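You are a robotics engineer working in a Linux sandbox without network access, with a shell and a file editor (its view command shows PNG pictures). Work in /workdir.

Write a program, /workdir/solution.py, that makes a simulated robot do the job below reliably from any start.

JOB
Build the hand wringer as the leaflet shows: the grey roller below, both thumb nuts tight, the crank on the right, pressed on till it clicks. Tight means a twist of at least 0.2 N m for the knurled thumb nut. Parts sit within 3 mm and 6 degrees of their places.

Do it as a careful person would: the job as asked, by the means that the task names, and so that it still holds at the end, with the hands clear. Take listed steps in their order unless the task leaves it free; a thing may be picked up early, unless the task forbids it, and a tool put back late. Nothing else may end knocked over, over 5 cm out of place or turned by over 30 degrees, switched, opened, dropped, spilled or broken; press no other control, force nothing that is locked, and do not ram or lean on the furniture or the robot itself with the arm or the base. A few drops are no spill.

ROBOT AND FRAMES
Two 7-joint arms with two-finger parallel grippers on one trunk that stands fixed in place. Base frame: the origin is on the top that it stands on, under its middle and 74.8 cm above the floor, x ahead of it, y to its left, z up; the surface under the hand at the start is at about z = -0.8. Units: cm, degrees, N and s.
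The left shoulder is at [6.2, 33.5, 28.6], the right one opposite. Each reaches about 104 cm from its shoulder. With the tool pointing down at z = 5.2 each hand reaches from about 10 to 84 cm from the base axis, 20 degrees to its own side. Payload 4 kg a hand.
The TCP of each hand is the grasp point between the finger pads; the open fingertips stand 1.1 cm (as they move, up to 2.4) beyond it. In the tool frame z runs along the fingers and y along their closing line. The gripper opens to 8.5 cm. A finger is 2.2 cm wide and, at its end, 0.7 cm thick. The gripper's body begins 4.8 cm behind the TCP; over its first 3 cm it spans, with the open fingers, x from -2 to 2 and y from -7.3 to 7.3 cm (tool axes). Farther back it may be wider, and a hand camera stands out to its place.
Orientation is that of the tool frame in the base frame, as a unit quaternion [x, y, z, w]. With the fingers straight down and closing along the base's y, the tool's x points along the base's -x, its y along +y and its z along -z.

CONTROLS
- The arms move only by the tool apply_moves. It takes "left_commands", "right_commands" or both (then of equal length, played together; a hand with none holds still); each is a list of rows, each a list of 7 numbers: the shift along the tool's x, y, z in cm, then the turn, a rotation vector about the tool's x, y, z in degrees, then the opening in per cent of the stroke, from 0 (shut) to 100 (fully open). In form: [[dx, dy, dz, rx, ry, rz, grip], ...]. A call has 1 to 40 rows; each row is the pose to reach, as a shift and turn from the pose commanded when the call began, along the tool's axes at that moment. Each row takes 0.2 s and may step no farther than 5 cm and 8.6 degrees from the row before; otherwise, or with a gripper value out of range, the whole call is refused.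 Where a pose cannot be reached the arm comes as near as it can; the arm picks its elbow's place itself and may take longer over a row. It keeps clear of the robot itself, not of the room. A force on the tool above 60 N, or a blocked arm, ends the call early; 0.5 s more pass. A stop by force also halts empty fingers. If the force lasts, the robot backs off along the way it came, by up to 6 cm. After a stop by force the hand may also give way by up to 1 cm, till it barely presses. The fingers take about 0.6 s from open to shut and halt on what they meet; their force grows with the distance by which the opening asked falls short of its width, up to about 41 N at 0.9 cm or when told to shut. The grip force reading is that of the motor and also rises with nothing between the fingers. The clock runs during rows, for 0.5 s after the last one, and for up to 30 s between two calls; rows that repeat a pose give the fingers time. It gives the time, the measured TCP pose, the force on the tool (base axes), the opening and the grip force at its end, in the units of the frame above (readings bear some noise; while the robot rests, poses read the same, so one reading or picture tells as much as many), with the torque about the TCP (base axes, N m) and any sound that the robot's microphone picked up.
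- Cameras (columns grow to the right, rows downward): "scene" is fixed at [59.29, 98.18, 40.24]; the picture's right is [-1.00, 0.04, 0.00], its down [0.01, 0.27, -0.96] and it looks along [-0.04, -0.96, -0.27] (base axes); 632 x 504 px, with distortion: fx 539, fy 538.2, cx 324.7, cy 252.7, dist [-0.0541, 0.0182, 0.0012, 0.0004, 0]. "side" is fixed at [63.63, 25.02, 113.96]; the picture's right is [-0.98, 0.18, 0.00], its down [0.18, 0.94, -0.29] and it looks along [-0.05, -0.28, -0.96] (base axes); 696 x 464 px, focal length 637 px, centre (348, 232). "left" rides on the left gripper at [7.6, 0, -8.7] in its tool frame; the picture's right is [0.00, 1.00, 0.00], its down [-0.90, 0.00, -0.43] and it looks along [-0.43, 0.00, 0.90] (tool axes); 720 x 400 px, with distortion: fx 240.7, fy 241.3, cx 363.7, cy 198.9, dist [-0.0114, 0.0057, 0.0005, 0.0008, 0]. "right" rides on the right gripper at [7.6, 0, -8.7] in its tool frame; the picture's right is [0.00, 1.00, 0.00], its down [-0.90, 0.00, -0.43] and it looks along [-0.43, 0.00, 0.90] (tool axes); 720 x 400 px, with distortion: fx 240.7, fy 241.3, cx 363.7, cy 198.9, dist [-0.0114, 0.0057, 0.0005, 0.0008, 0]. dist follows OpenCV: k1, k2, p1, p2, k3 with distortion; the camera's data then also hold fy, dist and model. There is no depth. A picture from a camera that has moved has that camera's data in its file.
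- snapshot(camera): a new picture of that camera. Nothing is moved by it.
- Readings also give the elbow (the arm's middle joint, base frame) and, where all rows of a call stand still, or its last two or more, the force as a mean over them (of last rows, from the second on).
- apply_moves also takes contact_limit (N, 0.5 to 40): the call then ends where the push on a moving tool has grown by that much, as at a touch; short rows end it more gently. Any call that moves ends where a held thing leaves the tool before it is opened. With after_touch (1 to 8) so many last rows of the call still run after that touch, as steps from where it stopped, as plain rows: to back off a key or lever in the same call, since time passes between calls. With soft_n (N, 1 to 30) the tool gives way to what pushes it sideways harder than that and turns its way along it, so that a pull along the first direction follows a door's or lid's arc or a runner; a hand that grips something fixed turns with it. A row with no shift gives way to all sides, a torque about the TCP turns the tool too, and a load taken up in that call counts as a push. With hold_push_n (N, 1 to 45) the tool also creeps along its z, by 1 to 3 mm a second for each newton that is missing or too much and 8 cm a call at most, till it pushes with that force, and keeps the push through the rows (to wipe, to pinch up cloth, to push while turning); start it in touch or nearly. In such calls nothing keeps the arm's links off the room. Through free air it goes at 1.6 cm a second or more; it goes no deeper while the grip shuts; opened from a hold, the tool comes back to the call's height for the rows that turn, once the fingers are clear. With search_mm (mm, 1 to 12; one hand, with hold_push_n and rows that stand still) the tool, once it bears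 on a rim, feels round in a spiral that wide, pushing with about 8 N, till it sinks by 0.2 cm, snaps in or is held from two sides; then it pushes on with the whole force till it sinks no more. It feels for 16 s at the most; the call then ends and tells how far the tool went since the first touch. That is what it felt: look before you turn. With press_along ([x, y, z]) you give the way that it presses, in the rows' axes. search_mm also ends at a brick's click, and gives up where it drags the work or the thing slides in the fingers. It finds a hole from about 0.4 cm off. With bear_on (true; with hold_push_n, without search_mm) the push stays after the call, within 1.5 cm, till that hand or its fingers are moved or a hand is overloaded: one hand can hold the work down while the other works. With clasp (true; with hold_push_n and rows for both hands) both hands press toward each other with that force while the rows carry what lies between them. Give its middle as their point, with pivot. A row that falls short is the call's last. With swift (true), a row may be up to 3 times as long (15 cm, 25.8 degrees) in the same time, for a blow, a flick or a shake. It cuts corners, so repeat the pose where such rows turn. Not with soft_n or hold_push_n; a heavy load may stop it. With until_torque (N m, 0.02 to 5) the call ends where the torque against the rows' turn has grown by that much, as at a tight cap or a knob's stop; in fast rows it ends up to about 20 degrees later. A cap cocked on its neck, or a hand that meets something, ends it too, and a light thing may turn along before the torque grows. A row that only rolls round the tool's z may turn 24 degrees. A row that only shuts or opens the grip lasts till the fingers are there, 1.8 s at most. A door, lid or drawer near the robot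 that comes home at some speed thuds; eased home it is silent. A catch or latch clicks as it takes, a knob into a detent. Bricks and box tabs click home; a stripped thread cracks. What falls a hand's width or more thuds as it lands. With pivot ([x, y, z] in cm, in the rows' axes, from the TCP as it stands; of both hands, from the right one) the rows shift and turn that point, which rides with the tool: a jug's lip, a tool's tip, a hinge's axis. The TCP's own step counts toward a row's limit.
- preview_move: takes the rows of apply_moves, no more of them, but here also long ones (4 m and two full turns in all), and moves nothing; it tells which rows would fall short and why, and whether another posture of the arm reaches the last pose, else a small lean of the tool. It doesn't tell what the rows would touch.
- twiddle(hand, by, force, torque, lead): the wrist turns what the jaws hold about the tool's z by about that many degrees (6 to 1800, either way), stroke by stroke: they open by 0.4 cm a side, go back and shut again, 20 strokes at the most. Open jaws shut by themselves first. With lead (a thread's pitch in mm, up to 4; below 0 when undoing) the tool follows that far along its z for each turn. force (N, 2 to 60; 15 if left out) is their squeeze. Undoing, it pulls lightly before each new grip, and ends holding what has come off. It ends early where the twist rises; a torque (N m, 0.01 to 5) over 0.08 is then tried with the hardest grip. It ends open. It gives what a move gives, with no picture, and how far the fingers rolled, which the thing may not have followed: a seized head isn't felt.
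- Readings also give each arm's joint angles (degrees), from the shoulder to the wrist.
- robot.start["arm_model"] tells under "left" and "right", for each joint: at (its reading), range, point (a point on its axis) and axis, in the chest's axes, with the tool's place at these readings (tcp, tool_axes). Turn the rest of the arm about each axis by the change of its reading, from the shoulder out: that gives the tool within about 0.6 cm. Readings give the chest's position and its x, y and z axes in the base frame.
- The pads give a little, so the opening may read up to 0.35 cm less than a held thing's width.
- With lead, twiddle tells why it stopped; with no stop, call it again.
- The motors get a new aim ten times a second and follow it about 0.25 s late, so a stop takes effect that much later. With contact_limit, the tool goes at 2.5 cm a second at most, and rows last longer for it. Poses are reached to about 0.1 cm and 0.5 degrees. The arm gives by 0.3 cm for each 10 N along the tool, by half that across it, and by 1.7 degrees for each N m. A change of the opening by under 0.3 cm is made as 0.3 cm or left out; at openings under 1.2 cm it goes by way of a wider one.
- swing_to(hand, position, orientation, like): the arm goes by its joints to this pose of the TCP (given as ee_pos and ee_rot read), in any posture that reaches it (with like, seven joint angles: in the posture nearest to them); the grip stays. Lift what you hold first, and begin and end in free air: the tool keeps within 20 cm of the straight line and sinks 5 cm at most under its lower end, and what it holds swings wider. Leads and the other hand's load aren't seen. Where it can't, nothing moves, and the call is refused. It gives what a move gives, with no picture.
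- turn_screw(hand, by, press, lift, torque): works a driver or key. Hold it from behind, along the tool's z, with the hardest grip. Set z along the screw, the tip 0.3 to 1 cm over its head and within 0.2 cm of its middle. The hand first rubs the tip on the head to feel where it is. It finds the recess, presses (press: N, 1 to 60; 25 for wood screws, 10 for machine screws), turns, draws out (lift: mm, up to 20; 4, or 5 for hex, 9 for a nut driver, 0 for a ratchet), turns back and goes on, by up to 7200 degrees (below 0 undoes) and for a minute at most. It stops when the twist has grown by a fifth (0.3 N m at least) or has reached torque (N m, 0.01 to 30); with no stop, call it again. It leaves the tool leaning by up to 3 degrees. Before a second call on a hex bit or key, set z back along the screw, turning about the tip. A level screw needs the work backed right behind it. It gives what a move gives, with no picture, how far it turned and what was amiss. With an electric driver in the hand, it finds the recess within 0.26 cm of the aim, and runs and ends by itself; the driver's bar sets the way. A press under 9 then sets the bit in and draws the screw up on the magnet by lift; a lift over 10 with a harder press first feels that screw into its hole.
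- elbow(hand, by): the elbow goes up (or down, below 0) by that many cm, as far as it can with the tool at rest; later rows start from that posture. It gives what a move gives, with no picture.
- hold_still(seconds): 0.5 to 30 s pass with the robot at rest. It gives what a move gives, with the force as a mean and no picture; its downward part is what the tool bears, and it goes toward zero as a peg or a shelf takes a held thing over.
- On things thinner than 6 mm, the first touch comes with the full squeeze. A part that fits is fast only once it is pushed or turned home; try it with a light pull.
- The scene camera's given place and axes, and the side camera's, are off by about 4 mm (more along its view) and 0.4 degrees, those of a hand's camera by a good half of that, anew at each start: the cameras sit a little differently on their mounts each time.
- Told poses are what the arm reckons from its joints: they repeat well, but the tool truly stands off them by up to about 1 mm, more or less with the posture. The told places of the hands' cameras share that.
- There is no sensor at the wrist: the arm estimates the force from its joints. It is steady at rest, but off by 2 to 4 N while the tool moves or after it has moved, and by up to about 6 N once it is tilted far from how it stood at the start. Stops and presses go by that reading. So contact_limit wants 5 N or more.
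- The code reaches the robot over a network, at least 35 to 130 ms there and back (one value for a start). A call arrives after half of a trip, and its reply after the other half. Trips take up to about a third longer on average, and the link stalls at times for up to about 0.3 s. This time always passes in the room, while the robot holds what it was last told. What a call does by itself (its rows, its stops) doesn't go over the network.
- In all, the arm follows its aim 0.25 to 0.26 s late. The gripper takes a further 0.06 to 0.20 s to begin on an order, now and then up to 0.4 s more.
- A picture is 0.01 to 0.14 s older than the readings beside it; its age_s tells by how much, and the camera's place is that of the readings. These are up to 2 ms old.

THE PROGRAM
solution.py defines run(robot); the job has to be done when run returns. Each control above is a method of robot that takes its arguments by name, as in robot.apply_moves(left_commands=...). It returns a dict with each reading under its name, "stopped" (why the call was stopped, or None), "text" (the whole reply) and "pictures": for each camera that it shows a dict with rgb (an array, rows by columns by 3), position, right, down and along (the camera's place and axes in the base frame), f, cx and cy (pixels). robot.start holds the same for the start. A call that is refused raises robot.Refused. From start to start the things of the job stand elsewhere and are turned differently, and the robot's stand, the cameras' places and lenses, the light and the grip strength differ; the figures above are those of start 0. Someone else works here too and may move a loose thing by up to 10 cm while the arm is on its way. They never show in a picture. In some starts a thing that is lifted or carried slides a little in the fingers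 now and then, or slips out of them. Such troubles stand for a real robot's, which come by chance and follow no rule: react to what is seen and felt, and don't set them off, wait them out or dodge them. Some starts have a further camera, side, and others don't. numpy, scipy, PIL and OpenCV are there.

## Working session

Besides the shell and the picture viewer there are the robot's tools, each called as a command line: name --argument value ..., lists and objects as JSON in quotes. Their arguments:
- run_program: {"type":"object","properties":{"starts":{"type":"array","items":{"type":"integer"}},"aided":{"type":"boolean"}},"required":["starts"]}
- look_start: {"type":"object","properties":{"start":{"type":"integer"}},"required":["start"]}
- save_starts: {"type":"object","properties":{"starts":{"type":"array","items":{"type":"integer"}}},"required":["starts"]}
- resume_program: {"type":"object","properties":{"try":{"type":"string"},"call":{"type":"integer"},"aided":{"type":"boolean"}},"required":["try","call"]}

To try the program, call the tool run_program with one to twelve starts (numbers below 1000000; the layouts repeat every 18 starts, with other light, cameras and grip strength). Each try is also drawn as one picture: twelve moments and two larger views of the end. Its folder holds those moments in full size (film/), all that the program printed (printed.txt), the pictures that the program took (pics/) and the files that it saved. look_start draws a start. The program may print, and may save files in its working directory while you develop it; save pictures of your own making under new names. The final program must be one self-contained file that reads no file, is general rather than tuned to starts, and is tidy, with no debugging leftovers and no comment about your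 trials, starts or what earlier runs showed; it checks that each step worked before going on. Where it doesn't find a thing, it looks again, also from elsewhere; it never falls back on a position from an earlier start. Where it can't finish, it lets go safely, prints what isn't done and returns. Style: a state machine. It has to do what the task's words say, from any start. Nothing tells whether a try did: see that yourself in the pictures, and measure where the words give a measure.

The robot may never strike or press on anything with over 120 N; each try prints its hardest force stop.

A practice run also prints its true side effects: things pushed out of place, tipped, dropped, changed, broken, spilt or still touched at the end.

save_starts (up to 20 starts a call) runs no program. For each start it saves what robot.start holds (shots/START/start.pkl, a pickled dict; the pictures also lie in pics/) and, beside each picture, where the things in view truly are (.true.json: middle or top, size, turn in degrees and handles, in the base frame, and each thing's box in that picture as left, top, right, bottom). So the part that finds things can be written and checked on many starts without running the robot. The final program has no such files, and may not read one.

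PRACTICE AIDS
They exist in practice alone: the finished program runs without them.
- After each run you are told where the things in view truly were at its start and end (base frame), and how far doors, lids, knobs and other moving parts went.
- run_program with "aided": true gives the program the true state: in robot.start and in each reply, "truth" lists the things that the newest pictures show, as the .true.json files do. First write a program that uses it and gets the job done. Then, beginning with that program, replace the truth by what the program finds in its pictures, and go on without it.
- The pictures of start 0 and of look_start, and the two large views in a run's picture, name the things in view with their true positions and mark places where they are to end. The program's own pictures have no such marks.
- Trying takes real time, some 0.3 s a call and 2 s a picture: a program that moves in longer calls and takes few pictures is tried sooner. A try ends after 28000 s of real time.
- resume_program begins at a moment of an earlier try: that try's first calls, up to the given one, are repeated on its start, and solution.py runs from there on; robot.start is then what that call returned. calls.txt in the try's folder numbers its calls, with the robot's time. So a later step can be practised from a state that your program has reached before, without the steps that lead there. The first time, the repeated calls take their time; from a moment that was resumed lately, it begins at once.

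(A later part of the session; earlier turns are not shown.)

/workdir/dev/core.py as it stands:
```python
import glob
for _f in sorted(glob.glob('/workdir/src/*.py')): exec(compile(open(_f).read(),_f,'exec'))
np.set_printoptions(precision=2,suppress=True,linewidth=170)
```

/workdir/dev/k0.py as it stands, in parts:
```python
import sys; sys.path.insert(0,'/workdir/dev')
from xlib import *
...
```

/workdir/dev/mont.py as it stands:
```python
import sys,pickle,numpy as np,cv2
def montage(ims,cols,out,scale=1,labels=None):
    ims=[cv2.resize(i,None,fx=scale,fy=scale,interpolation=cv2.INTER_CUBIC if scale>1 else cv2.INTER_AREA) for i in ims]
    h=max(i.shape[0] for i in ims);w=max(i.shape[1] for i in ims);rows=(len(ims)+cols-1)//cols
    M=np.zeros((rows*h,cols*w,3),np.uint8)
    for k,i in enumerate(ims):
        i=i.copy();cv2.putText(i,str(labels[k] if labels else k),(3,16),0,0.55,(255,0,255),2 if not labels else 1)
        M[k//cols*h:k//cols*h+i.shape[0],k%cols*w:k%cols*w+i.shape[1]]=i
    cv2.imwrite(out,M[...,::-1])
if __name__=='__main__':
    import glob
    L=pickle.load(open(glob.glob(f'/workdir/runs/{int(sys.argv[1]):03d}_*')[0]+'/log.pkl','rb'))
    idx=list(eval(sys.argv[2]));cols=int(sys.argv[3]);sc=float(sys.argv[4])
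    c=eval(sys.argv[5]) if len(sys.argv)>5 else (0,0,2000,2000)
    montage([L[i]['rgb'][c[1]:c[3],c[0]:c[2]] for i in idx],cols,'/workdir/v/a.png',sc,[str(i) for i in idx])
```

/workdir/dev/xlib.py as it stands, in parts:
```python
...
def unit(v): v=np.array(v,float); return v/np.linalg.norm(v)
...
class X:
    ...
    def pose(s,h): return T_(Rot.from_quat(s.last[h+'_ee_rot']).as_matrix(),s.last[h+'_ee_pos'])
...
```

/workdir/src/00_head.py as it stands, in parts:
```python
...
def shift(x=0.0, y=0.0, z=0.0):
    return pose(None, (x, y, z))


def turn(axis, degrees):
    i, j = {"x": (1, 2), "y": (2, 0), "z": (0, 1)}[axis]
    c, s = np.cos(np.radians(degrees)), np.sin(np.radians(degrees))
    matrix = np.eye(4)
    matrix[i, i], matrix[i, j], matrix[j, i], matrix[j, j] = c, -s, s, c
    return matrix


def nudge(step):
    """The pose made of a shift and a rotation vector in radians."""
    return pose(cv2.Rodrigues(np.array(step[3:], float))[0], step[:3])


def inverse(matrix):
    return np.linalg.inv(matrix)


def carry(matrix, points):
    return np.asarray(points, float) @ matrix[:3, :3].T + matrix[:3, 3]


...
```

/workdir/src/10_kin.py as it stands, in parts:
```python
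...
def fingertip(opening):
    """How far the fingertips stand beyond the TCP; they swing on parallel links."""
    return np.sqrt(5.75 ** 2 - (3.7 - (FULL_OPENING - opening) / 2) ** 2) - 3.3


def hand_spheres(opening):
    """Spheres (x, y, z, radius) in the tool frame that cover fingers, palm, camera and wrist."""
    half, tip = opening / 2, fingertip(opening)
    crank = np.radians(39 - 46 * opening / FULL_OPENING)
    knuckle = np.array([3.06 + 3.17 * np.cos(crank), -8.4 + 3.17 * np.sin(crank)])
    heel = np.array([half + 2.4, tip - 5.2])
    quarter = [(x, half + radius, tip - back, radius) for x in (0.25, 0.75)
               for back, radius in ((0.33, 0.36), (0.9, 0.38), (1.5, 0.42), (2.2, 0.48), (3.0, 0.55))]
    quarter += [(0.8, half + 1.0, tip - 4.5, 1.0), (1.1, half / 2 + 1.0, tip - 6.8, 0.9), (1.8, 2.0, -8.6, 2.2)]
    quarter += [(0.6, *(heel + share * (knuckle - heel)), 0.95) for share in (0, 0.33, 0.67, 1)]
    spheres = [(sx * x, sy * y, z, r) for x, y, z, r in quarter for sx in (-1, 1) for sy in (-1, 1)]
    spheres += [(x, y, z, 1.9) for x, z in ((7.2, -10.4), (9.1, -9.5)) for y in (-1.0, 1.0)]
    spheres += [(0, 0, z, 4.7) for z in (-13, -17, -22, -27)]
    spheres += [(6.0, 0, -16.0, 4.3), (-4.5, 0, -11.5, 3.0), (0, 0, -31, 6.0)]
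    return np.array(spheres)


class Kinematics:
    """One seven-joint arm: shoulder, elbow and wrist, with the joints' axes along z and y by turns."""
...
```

View /workdir/v/a.png

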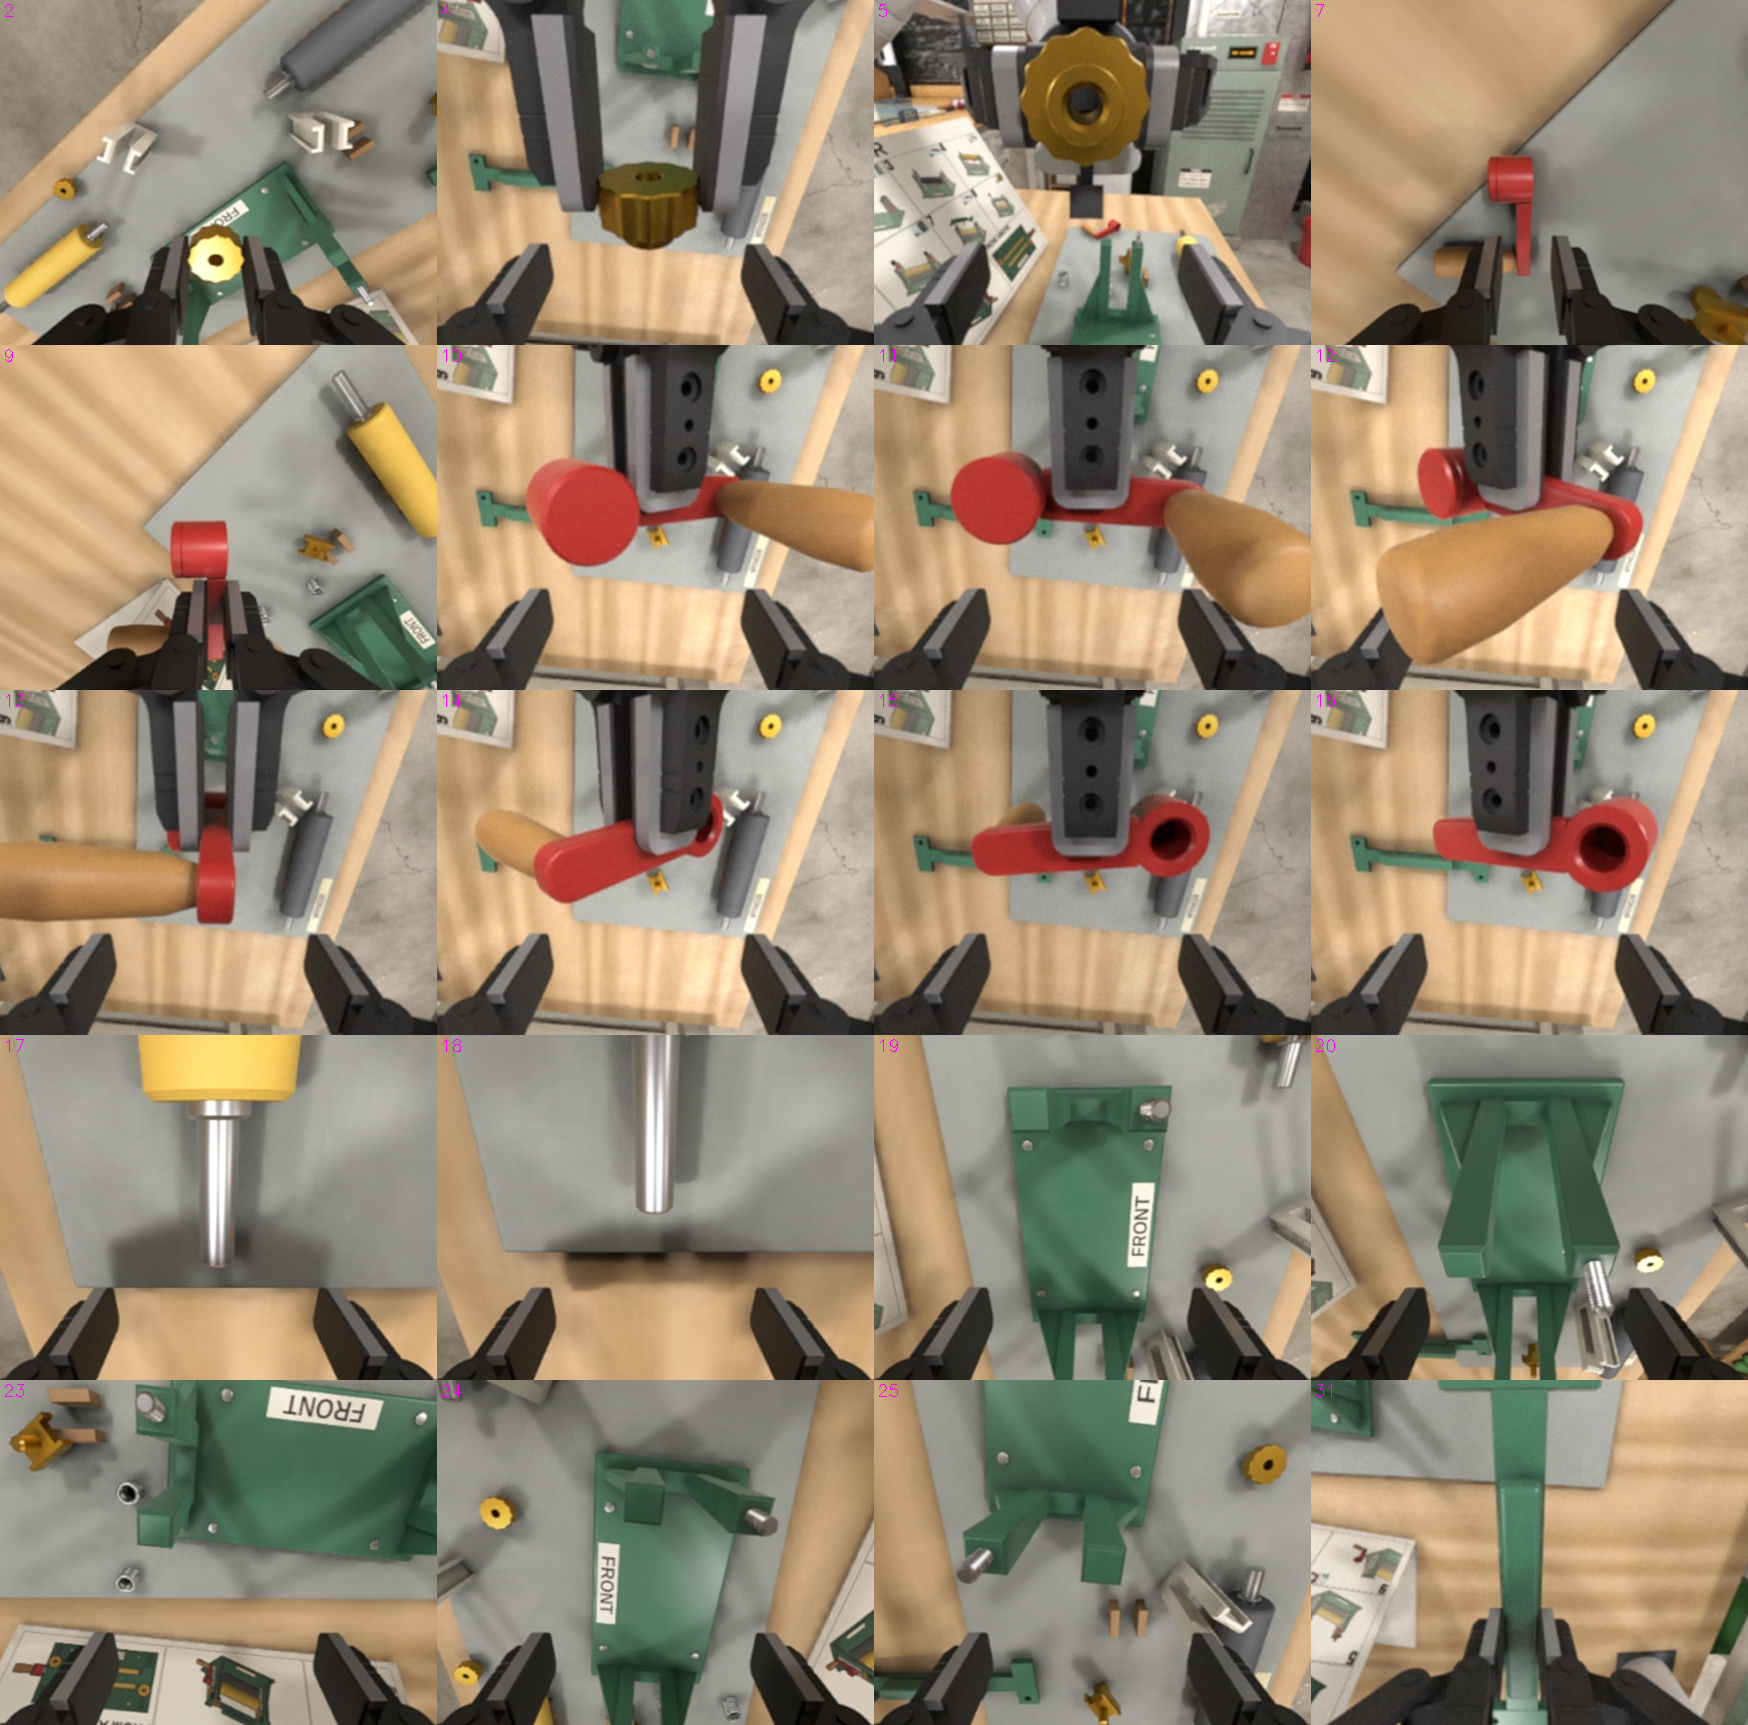

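View /workdir/v/b.png

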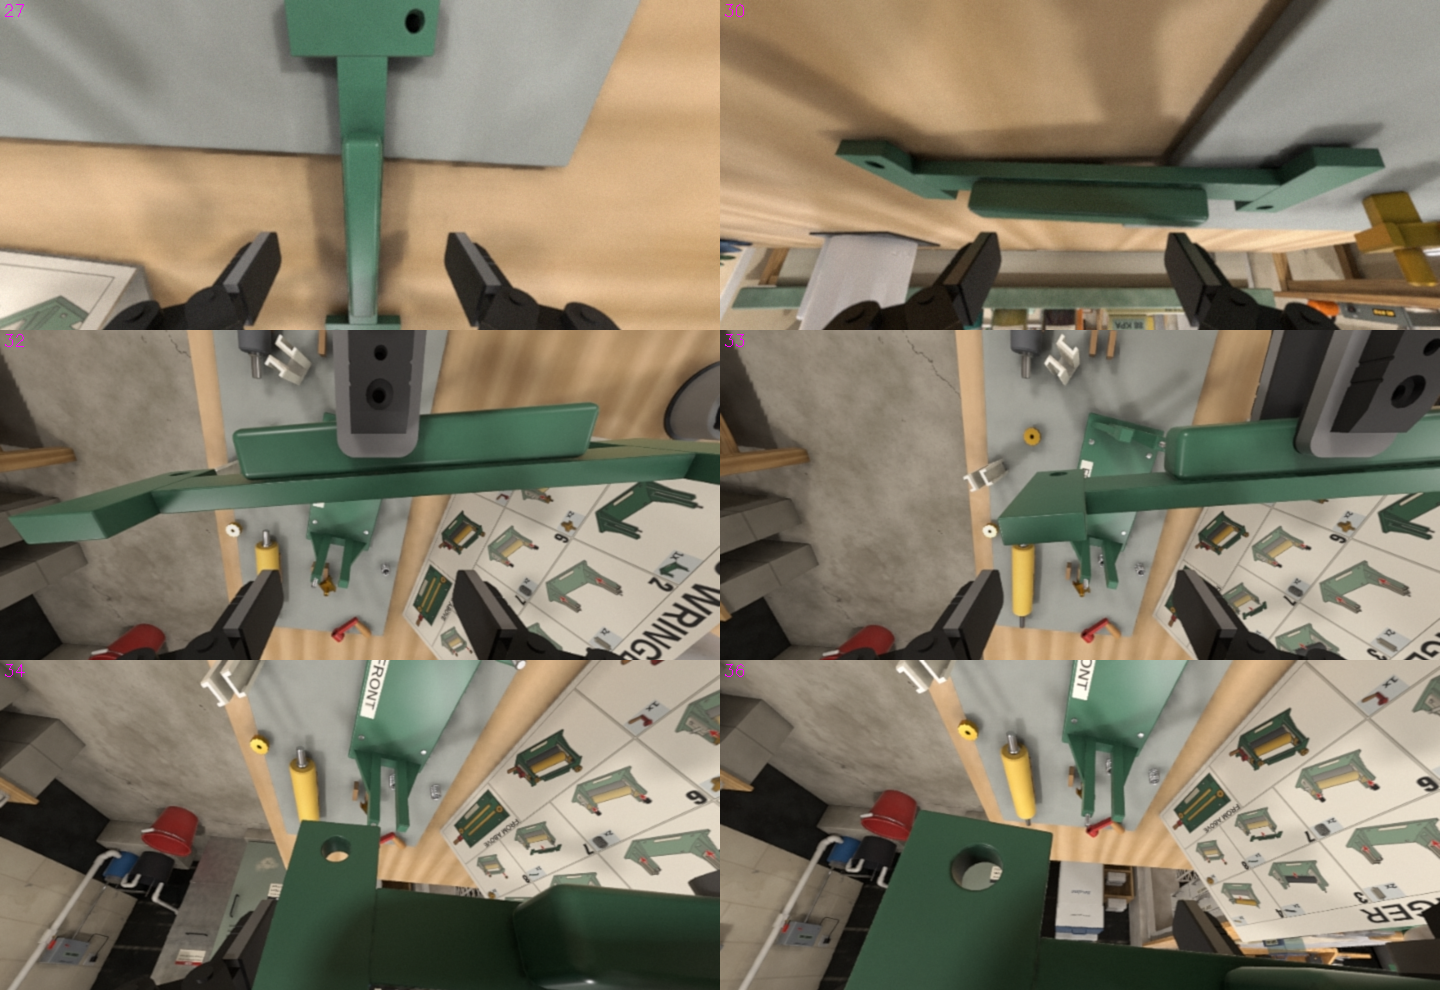

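```bash
cd /workdir
sed -i 's/spheres += \[(6.0, 0, -16.0, 4.3), (-4.5, 0, -11.5, 3.0), (0, 0, -31, 6.0)\]/spheres += [(5.6, y, -15.8, 2.8) for y in (-3, 0, 3)] + [(4.5, 0, -19, 3.0), (0, 0, -31, 6.0)]/' src/10_kin.py
cat > src/20_shapes.py <<'E'

# ---------------------------------------------------------------- shapes

def box(xs, ys, zs):
    """Corners of a box; a single number stands for a span from minus to plus that."""
    return np.array(list(itertools.product(*[(-s, s) if np.isscalar(s) else s for s in (xs, ys, zs)])), float)


def lathe(axis, profile, at=(0, 0, 0), sides=24):
    """Corners of a turned solid; the profile lists (place along the axis, radius)."""
    angles = np.arange(sides) * 2 * np.pi / sides
    rings = [np.c_[r * np.cos(angles), r * np.sin(angles), np.full(sides, along)] for along, r in profile]
    return np.roll(np.vstack(rings), {"z": 0, "x": 1}[axis], axis=1) + at


def mirrored(corners, axes):
    flips = itertools.product(*[(1, -1) if axis in axes else (1,) for axis in "xyz"])
    return [np.vstack(corners) * flip for flip in flips]


class Shape:
    """A rigid thing as a union of convex solids, with sample points along its edges and over its faces."""

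    def __init__(self, painted, holes=(), spacing=0.25):
        self.paints = [paint for paint, solids in painted.items() for _ in solids]
        self.solids = [solid for solids in painted.values() for solid in solids]
        self.corners = np.vstack(self.solids)
        self.low, self.high = self.corners.min(axis=0), self.corners.max(axis=0)
        self.middle, self.radius = (self.low + self.high) / 2, np.linalg.norm(self.high - self.low) / 2
        hulls = [ConvexHull(solid) for solid in self.solids]
        planes = [np.unique(hull.equations.round(5), axis=0) for hull in hulls]
        self.planes = np.vstack(planes).astype(np.float32)
        self.first_plane = np.cumsum([0] + [len(p) for p in planes[:-1]])
        self.mass_centre = np.average([s.mean(axis=0) for s in self.solids], 0, [h.volume for h in hulls])
        samples = [(*sample, [index] * 3) for index, hull in enumerate(hulls) for sample in self._edges(hull, spacing)]
        samples = np.array(samples)
        points, _, normal_a, normal_b, _ = np.swapaxes(samples, 0, 1)
        buried = [self.contains(points + 0.02 * a - 0.01 * unit(b - (a * b).sum(1)[:, None] * a))
                  for a, b in ((normal_a, normal_b), (normal_b, normal_a))]
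        samples = list(samples[~(buried[0] | buried[1])])
        for ring, normal in holes:
            samples += [(p, unit(np.cross(normal, p - ring.mean(axis=0))), normal, normal, [-1] * 3) for p in ring]
        self.points, self.tangents, self.normal_a, self.normal_b, owner = np.swapaxes(np.array(samples), 0, 1)
        self.owner = owner[:, 0].astype(int)
        self.sharp = ((self.normal_a * self.normal_b).sum(1) < 0.5) | (self.owner < 0)

    @staticmethod
    def _edges(hull, spacing):
        for face, neighbours in enumerate(hull.neighbors):
            for corner, other in enumerate(neighbours):
                normal_a, normal_b = hull.equations[[face, other], :3]
                if other > face and normal_a @ normal_b < 0.9999:
                    a, b = hull.points[np.delete(hull.simplices[face], corner)]
                    count = max(1, round(np.linalg.norm(b - a) / spacing))
                    for share in (np.arange(count) + 0.5) / count:
                        yield a + share * (b - a), unit(b - a), normal_a, normal_b

    def depths(self, points):
        """How far each point lies outside each solid's planes."""
        return np.maximum.reduceat(points @ self.planes[:, :3].T + self.planes[:, 3], self.first_plane, axis=1)

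    def contains(self, points):
        return self.depths(points).min(axis=1) < 0

    def entry(self, eye, points):
        """Where rays from the eye through the points enter the shape (1 is at the point), and in which solid."""
        rays = (points - eye).astype(np.float32)
        first, solid = np.full(len(rays), np.inf), np.zeros(len(rays), int)
        aside = (self.middle - eye) @ (self.middle - eye) - (unit(rays) @ (self.middle - eye)) ** 2
        near = np.flatnonzero(aside < self.radius ** 2)
        if len(near):
            rate = self.planes[:, :3] @ rays[near].T
            rate[rate == 0] = 1e-9
            meet = -(self.planes @ np.float32([*eye, 1]))[:, None] / rate
            enter, leave = np.where(rate < 0, meet, 0), np.where(rate > 0, meet, np.inf)
            spans = list(zip(self.first_plane, [*self.first_plane[1:], None]))
            enter = np.array([enter[a:b].max(axis=0) for a, b in spans])
            enter[enter >= np.array([leave[a:b].min(axis=0) for a, b in spans])] = np.inf
            first[near], solid[near] = enter.min(axis=0), enter.argmin(axis=0)
        return first, solid

    def hides(self, eye, points):
        return self.entry(eye, points)[0] < 1 - 0.03 / np.linalg.norm(points - eye, axis=1)

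    def edges_seen(self, eye):
        """Indices of the edge samples that show from the eye, and which of them lie on a solid's outline."""
        rays = eye - self.points
        front_a, front_b = (rays * self.normal_a).sum(1) > 0, (rays * self.normal_b).sum(1) > 0
        seen = np.flatnonzero((front_a != front_b) | (front_a & self.sharp))
        seen = seen[~self.hides(eye, self.points[seen] + 0.01 * (self.normal_a[seen] + self.normal_b[seen]))]
        return seen, (front_a != front_b)[seen]

E
cat > src/30_view.py <<'E'

# ---------------------------------------------------------------- pictures

def sample(image, pixels):
    """Interpolated values of an image at an array of (column, row) places."""
    flat = np.float32(pixels).reshape(-1, 2)
    padded = np.pad(flat, ((0, 256 - len(flat) % 256), (0, 0))).reshape(-1, 256, 2)
    values = cv2.remap(image, padded, None, cv2.INTER_LINEAR, borderMode=cv2.BORDER_REPLICATE)
    return values.reshape(-1, *image.shape[2:])[:len(flat)].reshape(*np.shape(pixels)[:-1], *image.shape[2:])


class Lens:
    """Projection of one picture; its pose is the camera's told place times the mount's correction."""

    def __init__(self, picture, correction):
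        axes = Rotation.from_matrix(np.array([picture[k] for k in ("right", "down", "along")]).T).as_matrix()
        self.told = pose(axes, picture["position"])
        self.pose = self.told @ correction
        self.focal = np.array([picture["f"], picture.get("fy", picture["f"])])
        self.centre = np.array([picture["cx"], picture["cy"]]) - 0.5
        self.distortion = picture.get("dist", np.zeros(5))
        self.size = np.array(picture["rgb"].shape[1::-1])

    def project(self, points):
        local = carry(inverse(self.pose), points)
        depth = np.maximum(local[..., 2], 1e-3)
        x, y = np.clip(local[..., 0] / depth, -2.5, 2.5), np.clip(local[..., 1] / depth, -2.5, 2.5)
        k1, k2, p1, p2, k3 = self.distortion
        r2 = x * x + y * y
        swell = 1 + r2 * (k1 + r2 * (k2 + r2 * k3))
        return np.stack([x * swell + 2 * p1 * x * y + p2 * (r2 + 2 * x * x),
                         y * swell + 2 * p2 * x * y + p1 * (r2 + 2 * y * y)], axis=-1) * self.focal + self.centre

    def within(self, pixels, margin=3):
        return ((pixels > margin) & (pixels < self.size - 1 - margin)).all(axis=-1)

E
cat > dev/dims.py <<'E'
"""offline: fit dimensions. each view gets its own small pose offset"""
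import sys;sys.path.insert(0,'/workdir/dev')
from core import *
import pickle,glob
from mont import montage
def log(n): return pickle.load(open(glob.glob(f'/workdir/runs/{n:03d}_*')[0]+'/log.pkl','rb'))
def meas(p,lens,S,T,reach,mask=None):
    eye=carry(inverse(T),lens.pose[:3,3]);i,c=S.edges_seen(eye)
    px=lens.project(carry(T,S.points[i]));t=lens.project(carry(T,S.points[i]+0.01*S.tangents[i]))-px
    n=unit(t)[:,::-1]*[1,-1];o=np.arange(-reach-1,reach+1.01,0.25)
    im=cv2.GaussianBlur(np.float32(p['rgb']),(0,0),0.7)
    pr=sample(im,px[:,None]+o[None,:,None]*n[:,None]);g=np.linalg.norm(pr[:,4:]-pr[:,:-4],axis=2);o=o[2:-2]
    g=ndimage.gaussian_filter1d(g,1.2,axis=1)
    pk=(g>=np.roll(g,1,1))&(g>np.roll(g,-1,1));pk[:,[0,-1]]=False
    sc=np.sqrt(g)*pk*np.exp(-0.5*(o/(0.6*reach))**2);k=sc.argmax(1);gm=g[np.arange(len(k)),k]
    ok=lens.within(px)&(sc.max(1)>0)&(gm>3)
    if mask is not None: ok&=mask(p,lens,carry(T,S.points[i]))
    return i[ok],n[ok],(px+o[k][:,None]*n)[ok],np.minimum(gm[ok]/12,1)
def dimfit(build,D,free,pics,Ts,spacing=0.15,mask=None,sched=(6,5,4,3,3,2,2,1.5,1.5),vs=(0.1,0.005),hold=2,crop=None,sc=2,cols=4,out='v/a.png',show=None):
    D=dict(D);lens=[Lens(p,np.eye(4)) for p in pics];Ts=[t.copy() for t in Ts];D0=dict(D)
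    for it,reach in enumerate(sched):
        pa,ho=build(**D);S=Shape(pa,ho,spacing)
        # sample motion per dimension through nearest-edge barycentric weights
        mv=[]
        if it>=hold:
            W=[]
            for j,sol in enumerate(S.solids):
                m=np.flatnonzero(S.owner==j);d=sol[None]-S.points[m][:,None];al=(d*S.tangents[m][:,None]).sum(2);off=np.linalg.norm(d-al[...,None]*S.tangents[m][:,None],axis=2)
                a=(off*1e3+np.where(al<0,0,9)).argmin(1);b=(off*1e3+np.where(al>0,0,9)).argmin(1);r=np.arange(len(m));W.append((m,a,b,(-al[r,a]/(al[r,b]-al[r,a]))[:,None]))
            for k in free:
                p2,h2=build(**{**D,k:D[k]+1e-3});dv=[(b-a)/1e-3 for a,b in zip(S.solids,[s for v in p2.values() for s in v])];M=np.zeros_like(S.points)
                for (m,a,b,u),d in zip(W,dv): M[m]=d[a]*(1-u)+d[b]*u
                if ho: M[S.owner<0]=np.vstack([(b[0]-a[0])/1e-3 for a,b in zip(ho,h2)])
                mv.append(M)
        nd=len(mv);N=nd+6+6*len(pics);H=np.zeros((N,N));g=np.zeros(N);rs=[]
        for v,(p,l,T) in enumerate(zip(pics,lens,Ts)):
            i,n,tg,w=meas(p,l,S,T,reach,mask);P=S.points[i];f=lambda P:((l.project(carry(T,P))-tg)*n).sum(1);r=f(P)
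            G=np.stack([(f(P+1e-3*e)-r)/1e-3 for e in np.eye(3)],1);J=np.zeros((len(r),N));J6=np.c_[G,np.cross(P,G)]
            for k in range(nd): J[:,k]=(G*mv[k][i]).sum(1)
            J[:,nd:nd+6]=J6;J[:,nd+6+6*v:nd+12+6*v]=J6;w=w/(1+(r/(0.35*reach))**2)
            H+=J.T@(J*w[:,None]);g+=J.T@(w*r);rs+=list(r)
        H+=np.diag([1/0.15**2]*nd+[1]*6+([1/vs[0]**2]*3+[1/vs[1]**2]*3)*len(pics))
        x=-np.linalg.solve(H,g)
        for k in range(nd): D[free[k]]+=x[k]
        Ts=[T@nudge(x[nd:nd+6]+x[nd+6+6*v:nd+12+6*v]) for v,T in enumerate(Ts)]
    print({k:round(float(v),3) for k,v in D.items()},'med',np.median(np.abs(rs)).round(2))
    pa,ho=build(**D);S=Shape(pa,ho,spacing);ims=[]
    for p,l,T in list(zip(pics,lens,Ts))[:show]: ims.append(overlay(p['rgb'],l,S,T))
    montage(ims,cols,out);return D,Ts
def overlay(rgb,l,S,T,size=420):
    i,c=S.edges_seen(carry(inverse(T),l.pose[:3,3]));px=l.project(carry(T,S.points[i]));px=px[l.within(px)]
    if not len(px): return np.zeros((size,size,3),np.uint8)
    m=(px.min(0)+px.max(0))/2;s=size/(np.ptp(px,axis=0).max()+24)
    im=cv2.warpAffine(rgb,np.array([[s,0,size/2-s*m[0]],[0,s,size/2-s*m[1]]]),(size,size),flags=cv2.INTER_CUBIC)
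    for q in (px-m)*s+size/2: cv2.circle(im,tuple(np.int32(q*16)),12,(255,0,255),-1,cv2.LINE_AA,4)
    return im
def fingers_mask(hand,grow=0.12):
    def m(p,l,P):
        ok=np.ones(len(P),bool)
        for T,w in((p['left'],p['lo']),(p['rightT'],p['ro'])):
            h=w/2;t=fingertip(w);S=Shape({'k':mirrored([box(1.1+grow,(h-0.0,h+0.8),(t-4,t+grow)),box(1.2,(h,h+1.6),(t-4.5,t-2))],'y')+mirrored([box(1.5,(h-0.3,h+3.2),(t-6,t-4)),box(2,(0,7.3),(-9,-6.5))],'y')},spacing=5)
            ok&=~S.hides(carry(inverse(T),l.pose[:3,3]),carry(inverse(T),P))
        return ok
    return m
E
cat > dev/d1.py <<'E'
from dims import *
L=log(5)
def liner(slot,web,fl,floor,lead,fi,fo,wl,wb,tl,tw):
    return {'w':mirrored([box((fl,1.15),(slot,1.7),(lead,8.2-tl)),box((fl,1.15),(slot+tw,1.7),(8.2,)),box((fl+fi,1.15-fo),(slot,1.7),(0,))],'xy')
      +mirrored([box(fl+0.1,(slot,web),(wl,8.2-tl)),box(fl+0.1,(slot+tw,web),(8.2,)),box(fl+0.1,(slot,web-wb),(0,))],'y')+[box(1.15,slot+0.01,(0,floor))]},[]
D=dict(slot=0.55,web=1.15,fl=0.85,floor=1.0,lead=0.4,fi=0.05,fo=0.0,wl=0.4,wb=0.1,tl=0.4,tw=0.1)
pics=L[3:9]+[L[2]];G=shift(0,0,9.45)@turn('x',180)@turn('z',90)
dimfit(liner,D,[k for k in D if k!='fo'],pics+L[:2],[p['rightT']@G for p in pics]+[L[1]['rightT']@G]*2,mask=fingers_mask('right'),cols=5,vs=(0.03,0.003))
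def block(tx,ty,h0,h1,web,fl,pr,pc,c1,c2):
    return {'b':[box(tx,ty,(0,h0+0.01)),box(fl+0.01,web,(h0,h1)),lathe('z',[(h1-0.01,pr),(4.85,pr),(5,pr-pc)])]+mirrored([box((fl,1.15),1.7,(h0+0.25,h1-0.25)),box((fl+c1,1.15),1.7,(h0,)),box((fl,1.15-c2),1.7,(h1,))],'x')},[]
D=dict(tx=0.7,ty=0.5,h0=2.2,h1=3.4,web=1.15,fl=0.85,pr=0.48,pc=0.08,c1=0.1,c2=0.1)
pics=L[14:19];G=shift(0,0,6.45)@turn('x',180)@turn('z',90)
dimfit(block,D,list(D),pics,[p['rightT']@G for p in pics],mask=fingers_mask('right'),cols=5,out='v/b.png',vs=(0.03,0.003))
cv2.imwrite('v/a.png',np.vstack([cv2.imread('v/a.png'),cv2.imread('v/b.png')]))
E
time python3 dev/d1.py
```

```text
{'slot': 0.535, 'web': 1.012, 'fl': 0.877, 'floor': 0.938, 'lead': 0.258, 'fi': 0.013, 'fo': 0.0, 'wl': 0.4, 'wb': -0.111, 'tl': 0.404, 'tw': 0.15} med 0.25
{'tx': 0.707, 'ty': 0.5, 'h0': 2.099, 'h1': 3.311, 'web': 1.139, 'fl': 0.881, 'pr': 0.381, 'pc': -0.067, 'c1': 0.136, 'c2': 0.089} med 0.5
real	0m2.522s
user	0m3.557s
sys	0m0.266s
```

View /workdir/v/a.png

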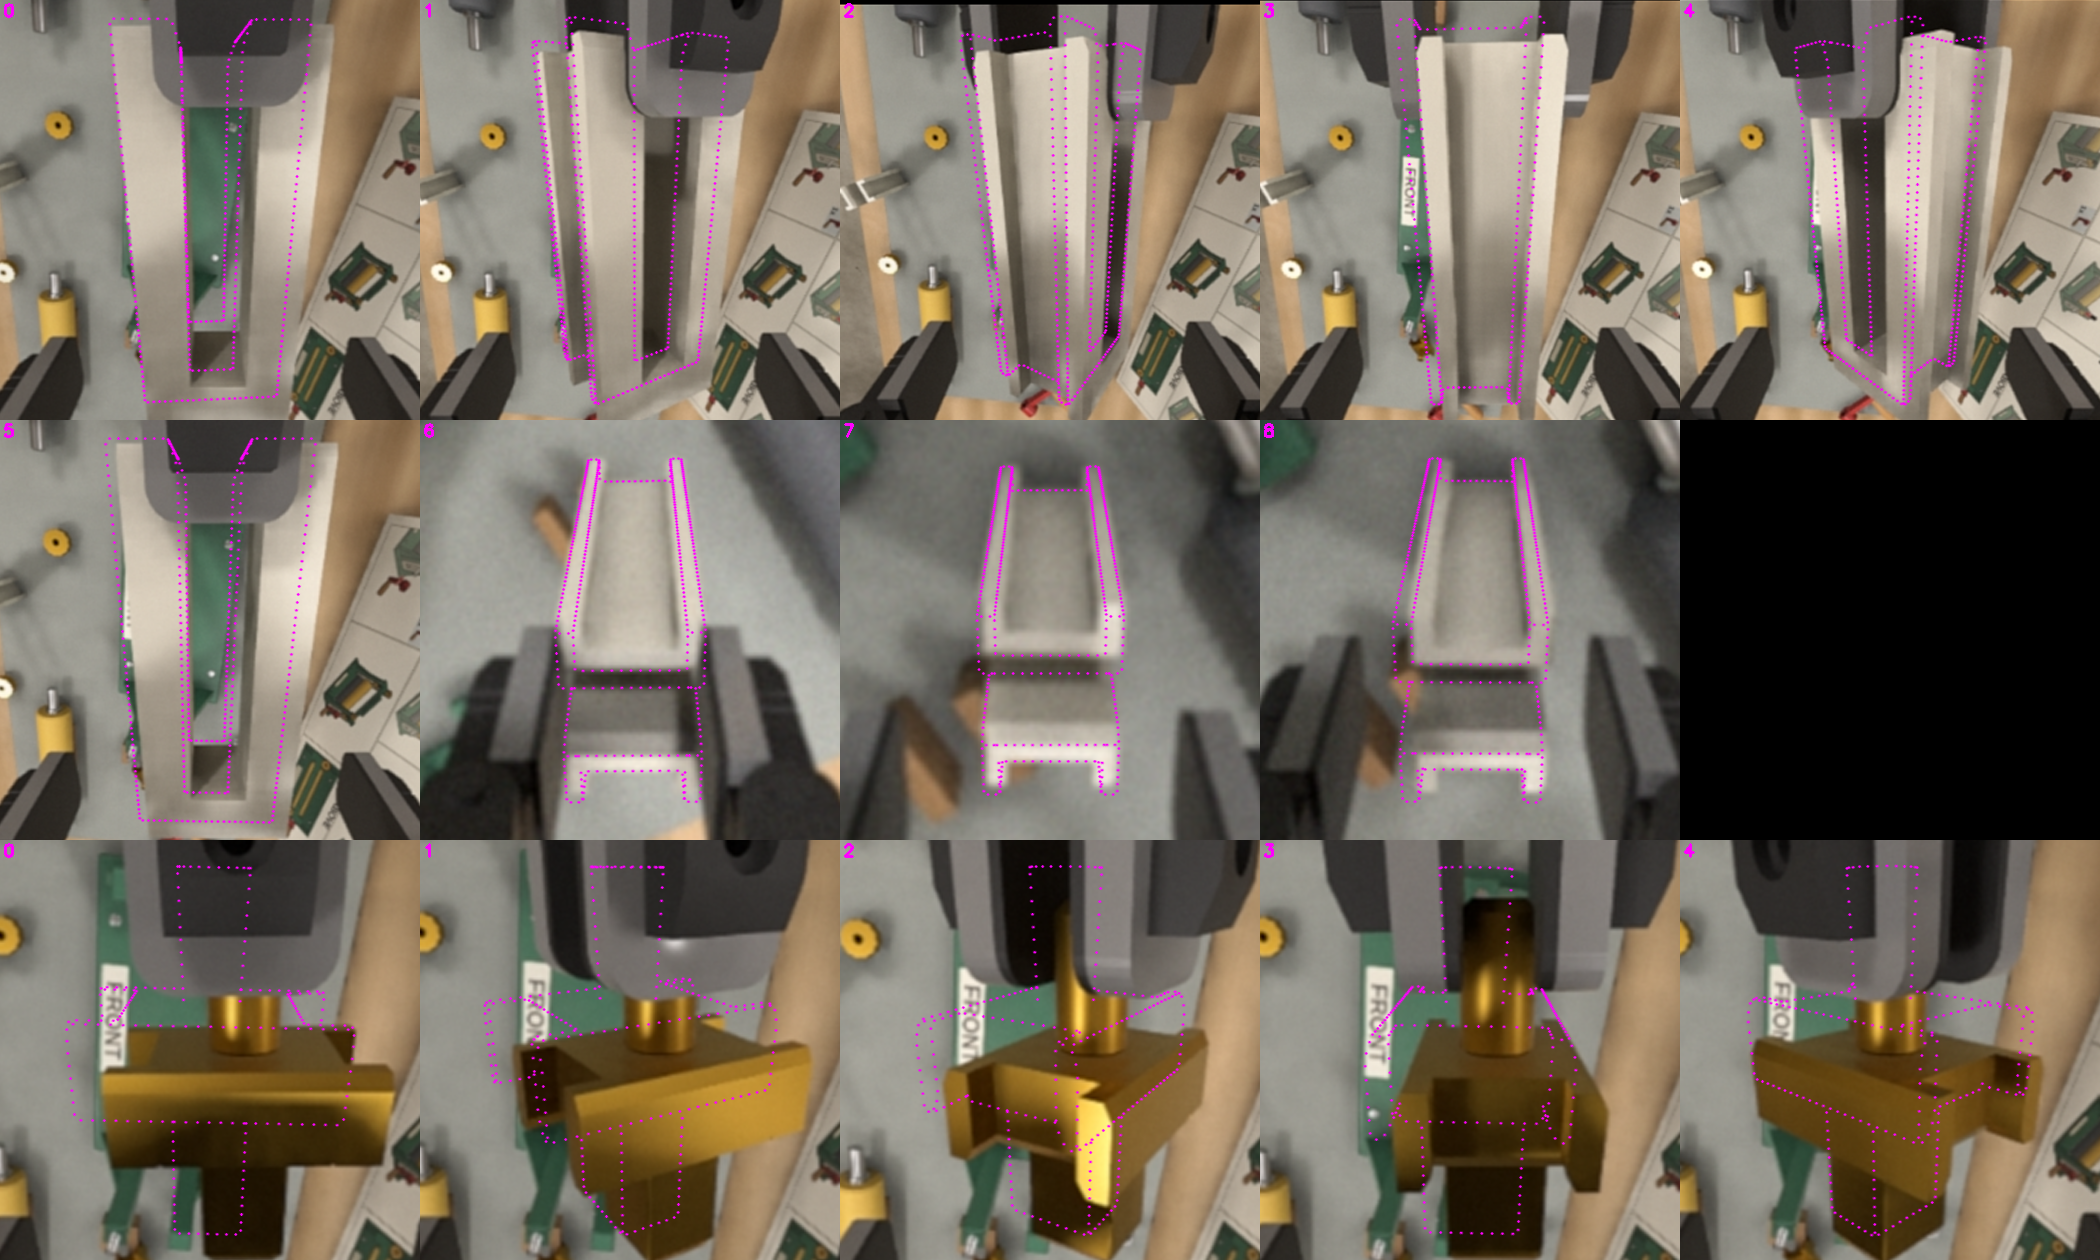

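```bash
cd /workdir; cat >> dev/dims.py <<'E'
def coarse(build,D,pics,Ts,mask=None,r=0.7,spacing=0.2,seed=0):
    S=Shape(*build(**D),spacing);data=[]
    for p,T in zip(pics,Ts):
        l=Lens(p,np.eye(4));i,c=S.edges_seen(carry(inverse(T),l.pose[:3,3]));P=carry(T,S.points[i]);px=l.project(P);ok=l.within(px)
        if mask: ok&=mask(p,l,P)
        n=unit(l.project(carry(T,S.points[i]+.01*S.tangents[i]))-px)[:,::-1]*[1,-1];data.append((l,P[ok],n[ok],p))
    best=np.zeros(3);rng=np.random.default_rng(seed)
    for rr,bl,N in((r,2.0,2500),(r/4,1.2,500),(r/12,0.8,300)):
        d=best+rng.uniform(-rr,rr,(N,3));sc=np.zeros(N)
        for l,P,n,p in data:
            im=cv2.GaussianBlur(np.float32(p['rgb']),(0,0),bl);px=l.project(P[None]+d[:,None]);sc+=np.sqrt(np.linalg.norm(sample(im,px+n)-sample(im,px-n),axis=2)).sum(1)
        best=d[sc.argmax()]
    print('coarse',best);return [shift(*best)@T for T in Ts]
E
sed -i "s|^dimfit(liner.*|M=fingers_mask('right');dimfit(liner,D,[k for k in D if k!='fo'],pics+L[:2],coarse(liner,D,pics[:6],[p['rightT']@G for p in pics[:6]],M)+[L[2]['rightT']@G]+[L[1]['rightT']@G]*2,mask=M,cols=4,show=4,vs=(0.03,0.003),sched=(4,3,3,3,2,2,1.5,1.5))|; s|^dimfit(block.*|dimfit(block,D,list(D),pics,coarse(block,D,pics,[p['rightT']@G for p in pics],M),mask=M,cols=4,show=4,out='v/b.png',vs=(0.03,0.003))|; /^cv2.imwrite/d" dev/d1.py
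cat >> dev/d1.py <<'E'
L=log(6)
def crank(hl,hr,at,aw,al,hz,r0,r1,m,r2,tot,hole):
    return {'r':[lathe('x',[(0,hr),(hl,hr)]),np.vstack([box((0,at),aw,(-al+0.6,-0.5)),box((0,at),aw-0.35,(-al,))]),lathe('x',[(at-0.01,r0),(m,r1),(tot,r2)],(0,0,-hz))]},[(lathe('x',[(0,hole)]),np.array([-1.,0,0]))]
D=dict(hl=2.4,hr=1.2,at=0.8,aw=0.75,al=6.4,hz=5.6,r0=0.55,r1=0.85,m=3.5,r2=0.75,tot=5.8,hole=0.75)
pics=[L[i] for i in (10,13,14,15,11,12,16)];G=pose(np.array([[0,1,0],[0,0,1],[1,0,0]]).T,[2.6,0.4,2.9])@turn('z',180)
dimfit(crank,D,list(D),pics+[L[9],L[7]],coarse(crank,D,pics,[p['left']@G for p in pics],M)+[L[9]['left']@G,L[8]['left']@G],mask=M,cols=4,show=4,out='v/c.png',vs=(0.03,0.003),sched=(8,7,6,6,5,5,4,4,3,3,2,2))
cv2.imwrite('v/a.png',np.vstack([cv2.imread(f'v/{k}.png') for k in 'abc']))
E
time python3 dev/d1.py
```

```text
coarse [-0.27  0.27  0.56]
{'slot': 0.634, 'web': 1.011, 'fl': 0.747, 'floor': 1.145, 'lead': 0.369, 'fi': 0.119, 'fo': 0.0, 'wl': 0.4, 'wb': -0.083, 'tl': 0.443, 'tw': 0.051} med 0.25
coarse [-0.33  0.59  0.2 ]
{'tx': 0.685, 'ty': 0.579, 'h0': 2.162, 'h1': 3.359, 'web': 1.199, 'fl': 0.747, 'pr': 0.466, 'pc': 0.012, 'c1': 0.109, 'c2': 0.11} med 0.25
coarse [ 0.12  0.65 -0.37]
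{'hl': 2.259, 'hr': 1.207, 'at': 0.854, 'aw': 0.833, 'al': 6.34, 'hz': 5.56, 'r0': 0.683, 'r1': 0.894, 'm': 4.035, 'r2': 0.744, 'tot': 5.901, 'hole': 0.633} med 0.5
real	0m4.619s
user	0m5.801s
sys	0m0.230s
```

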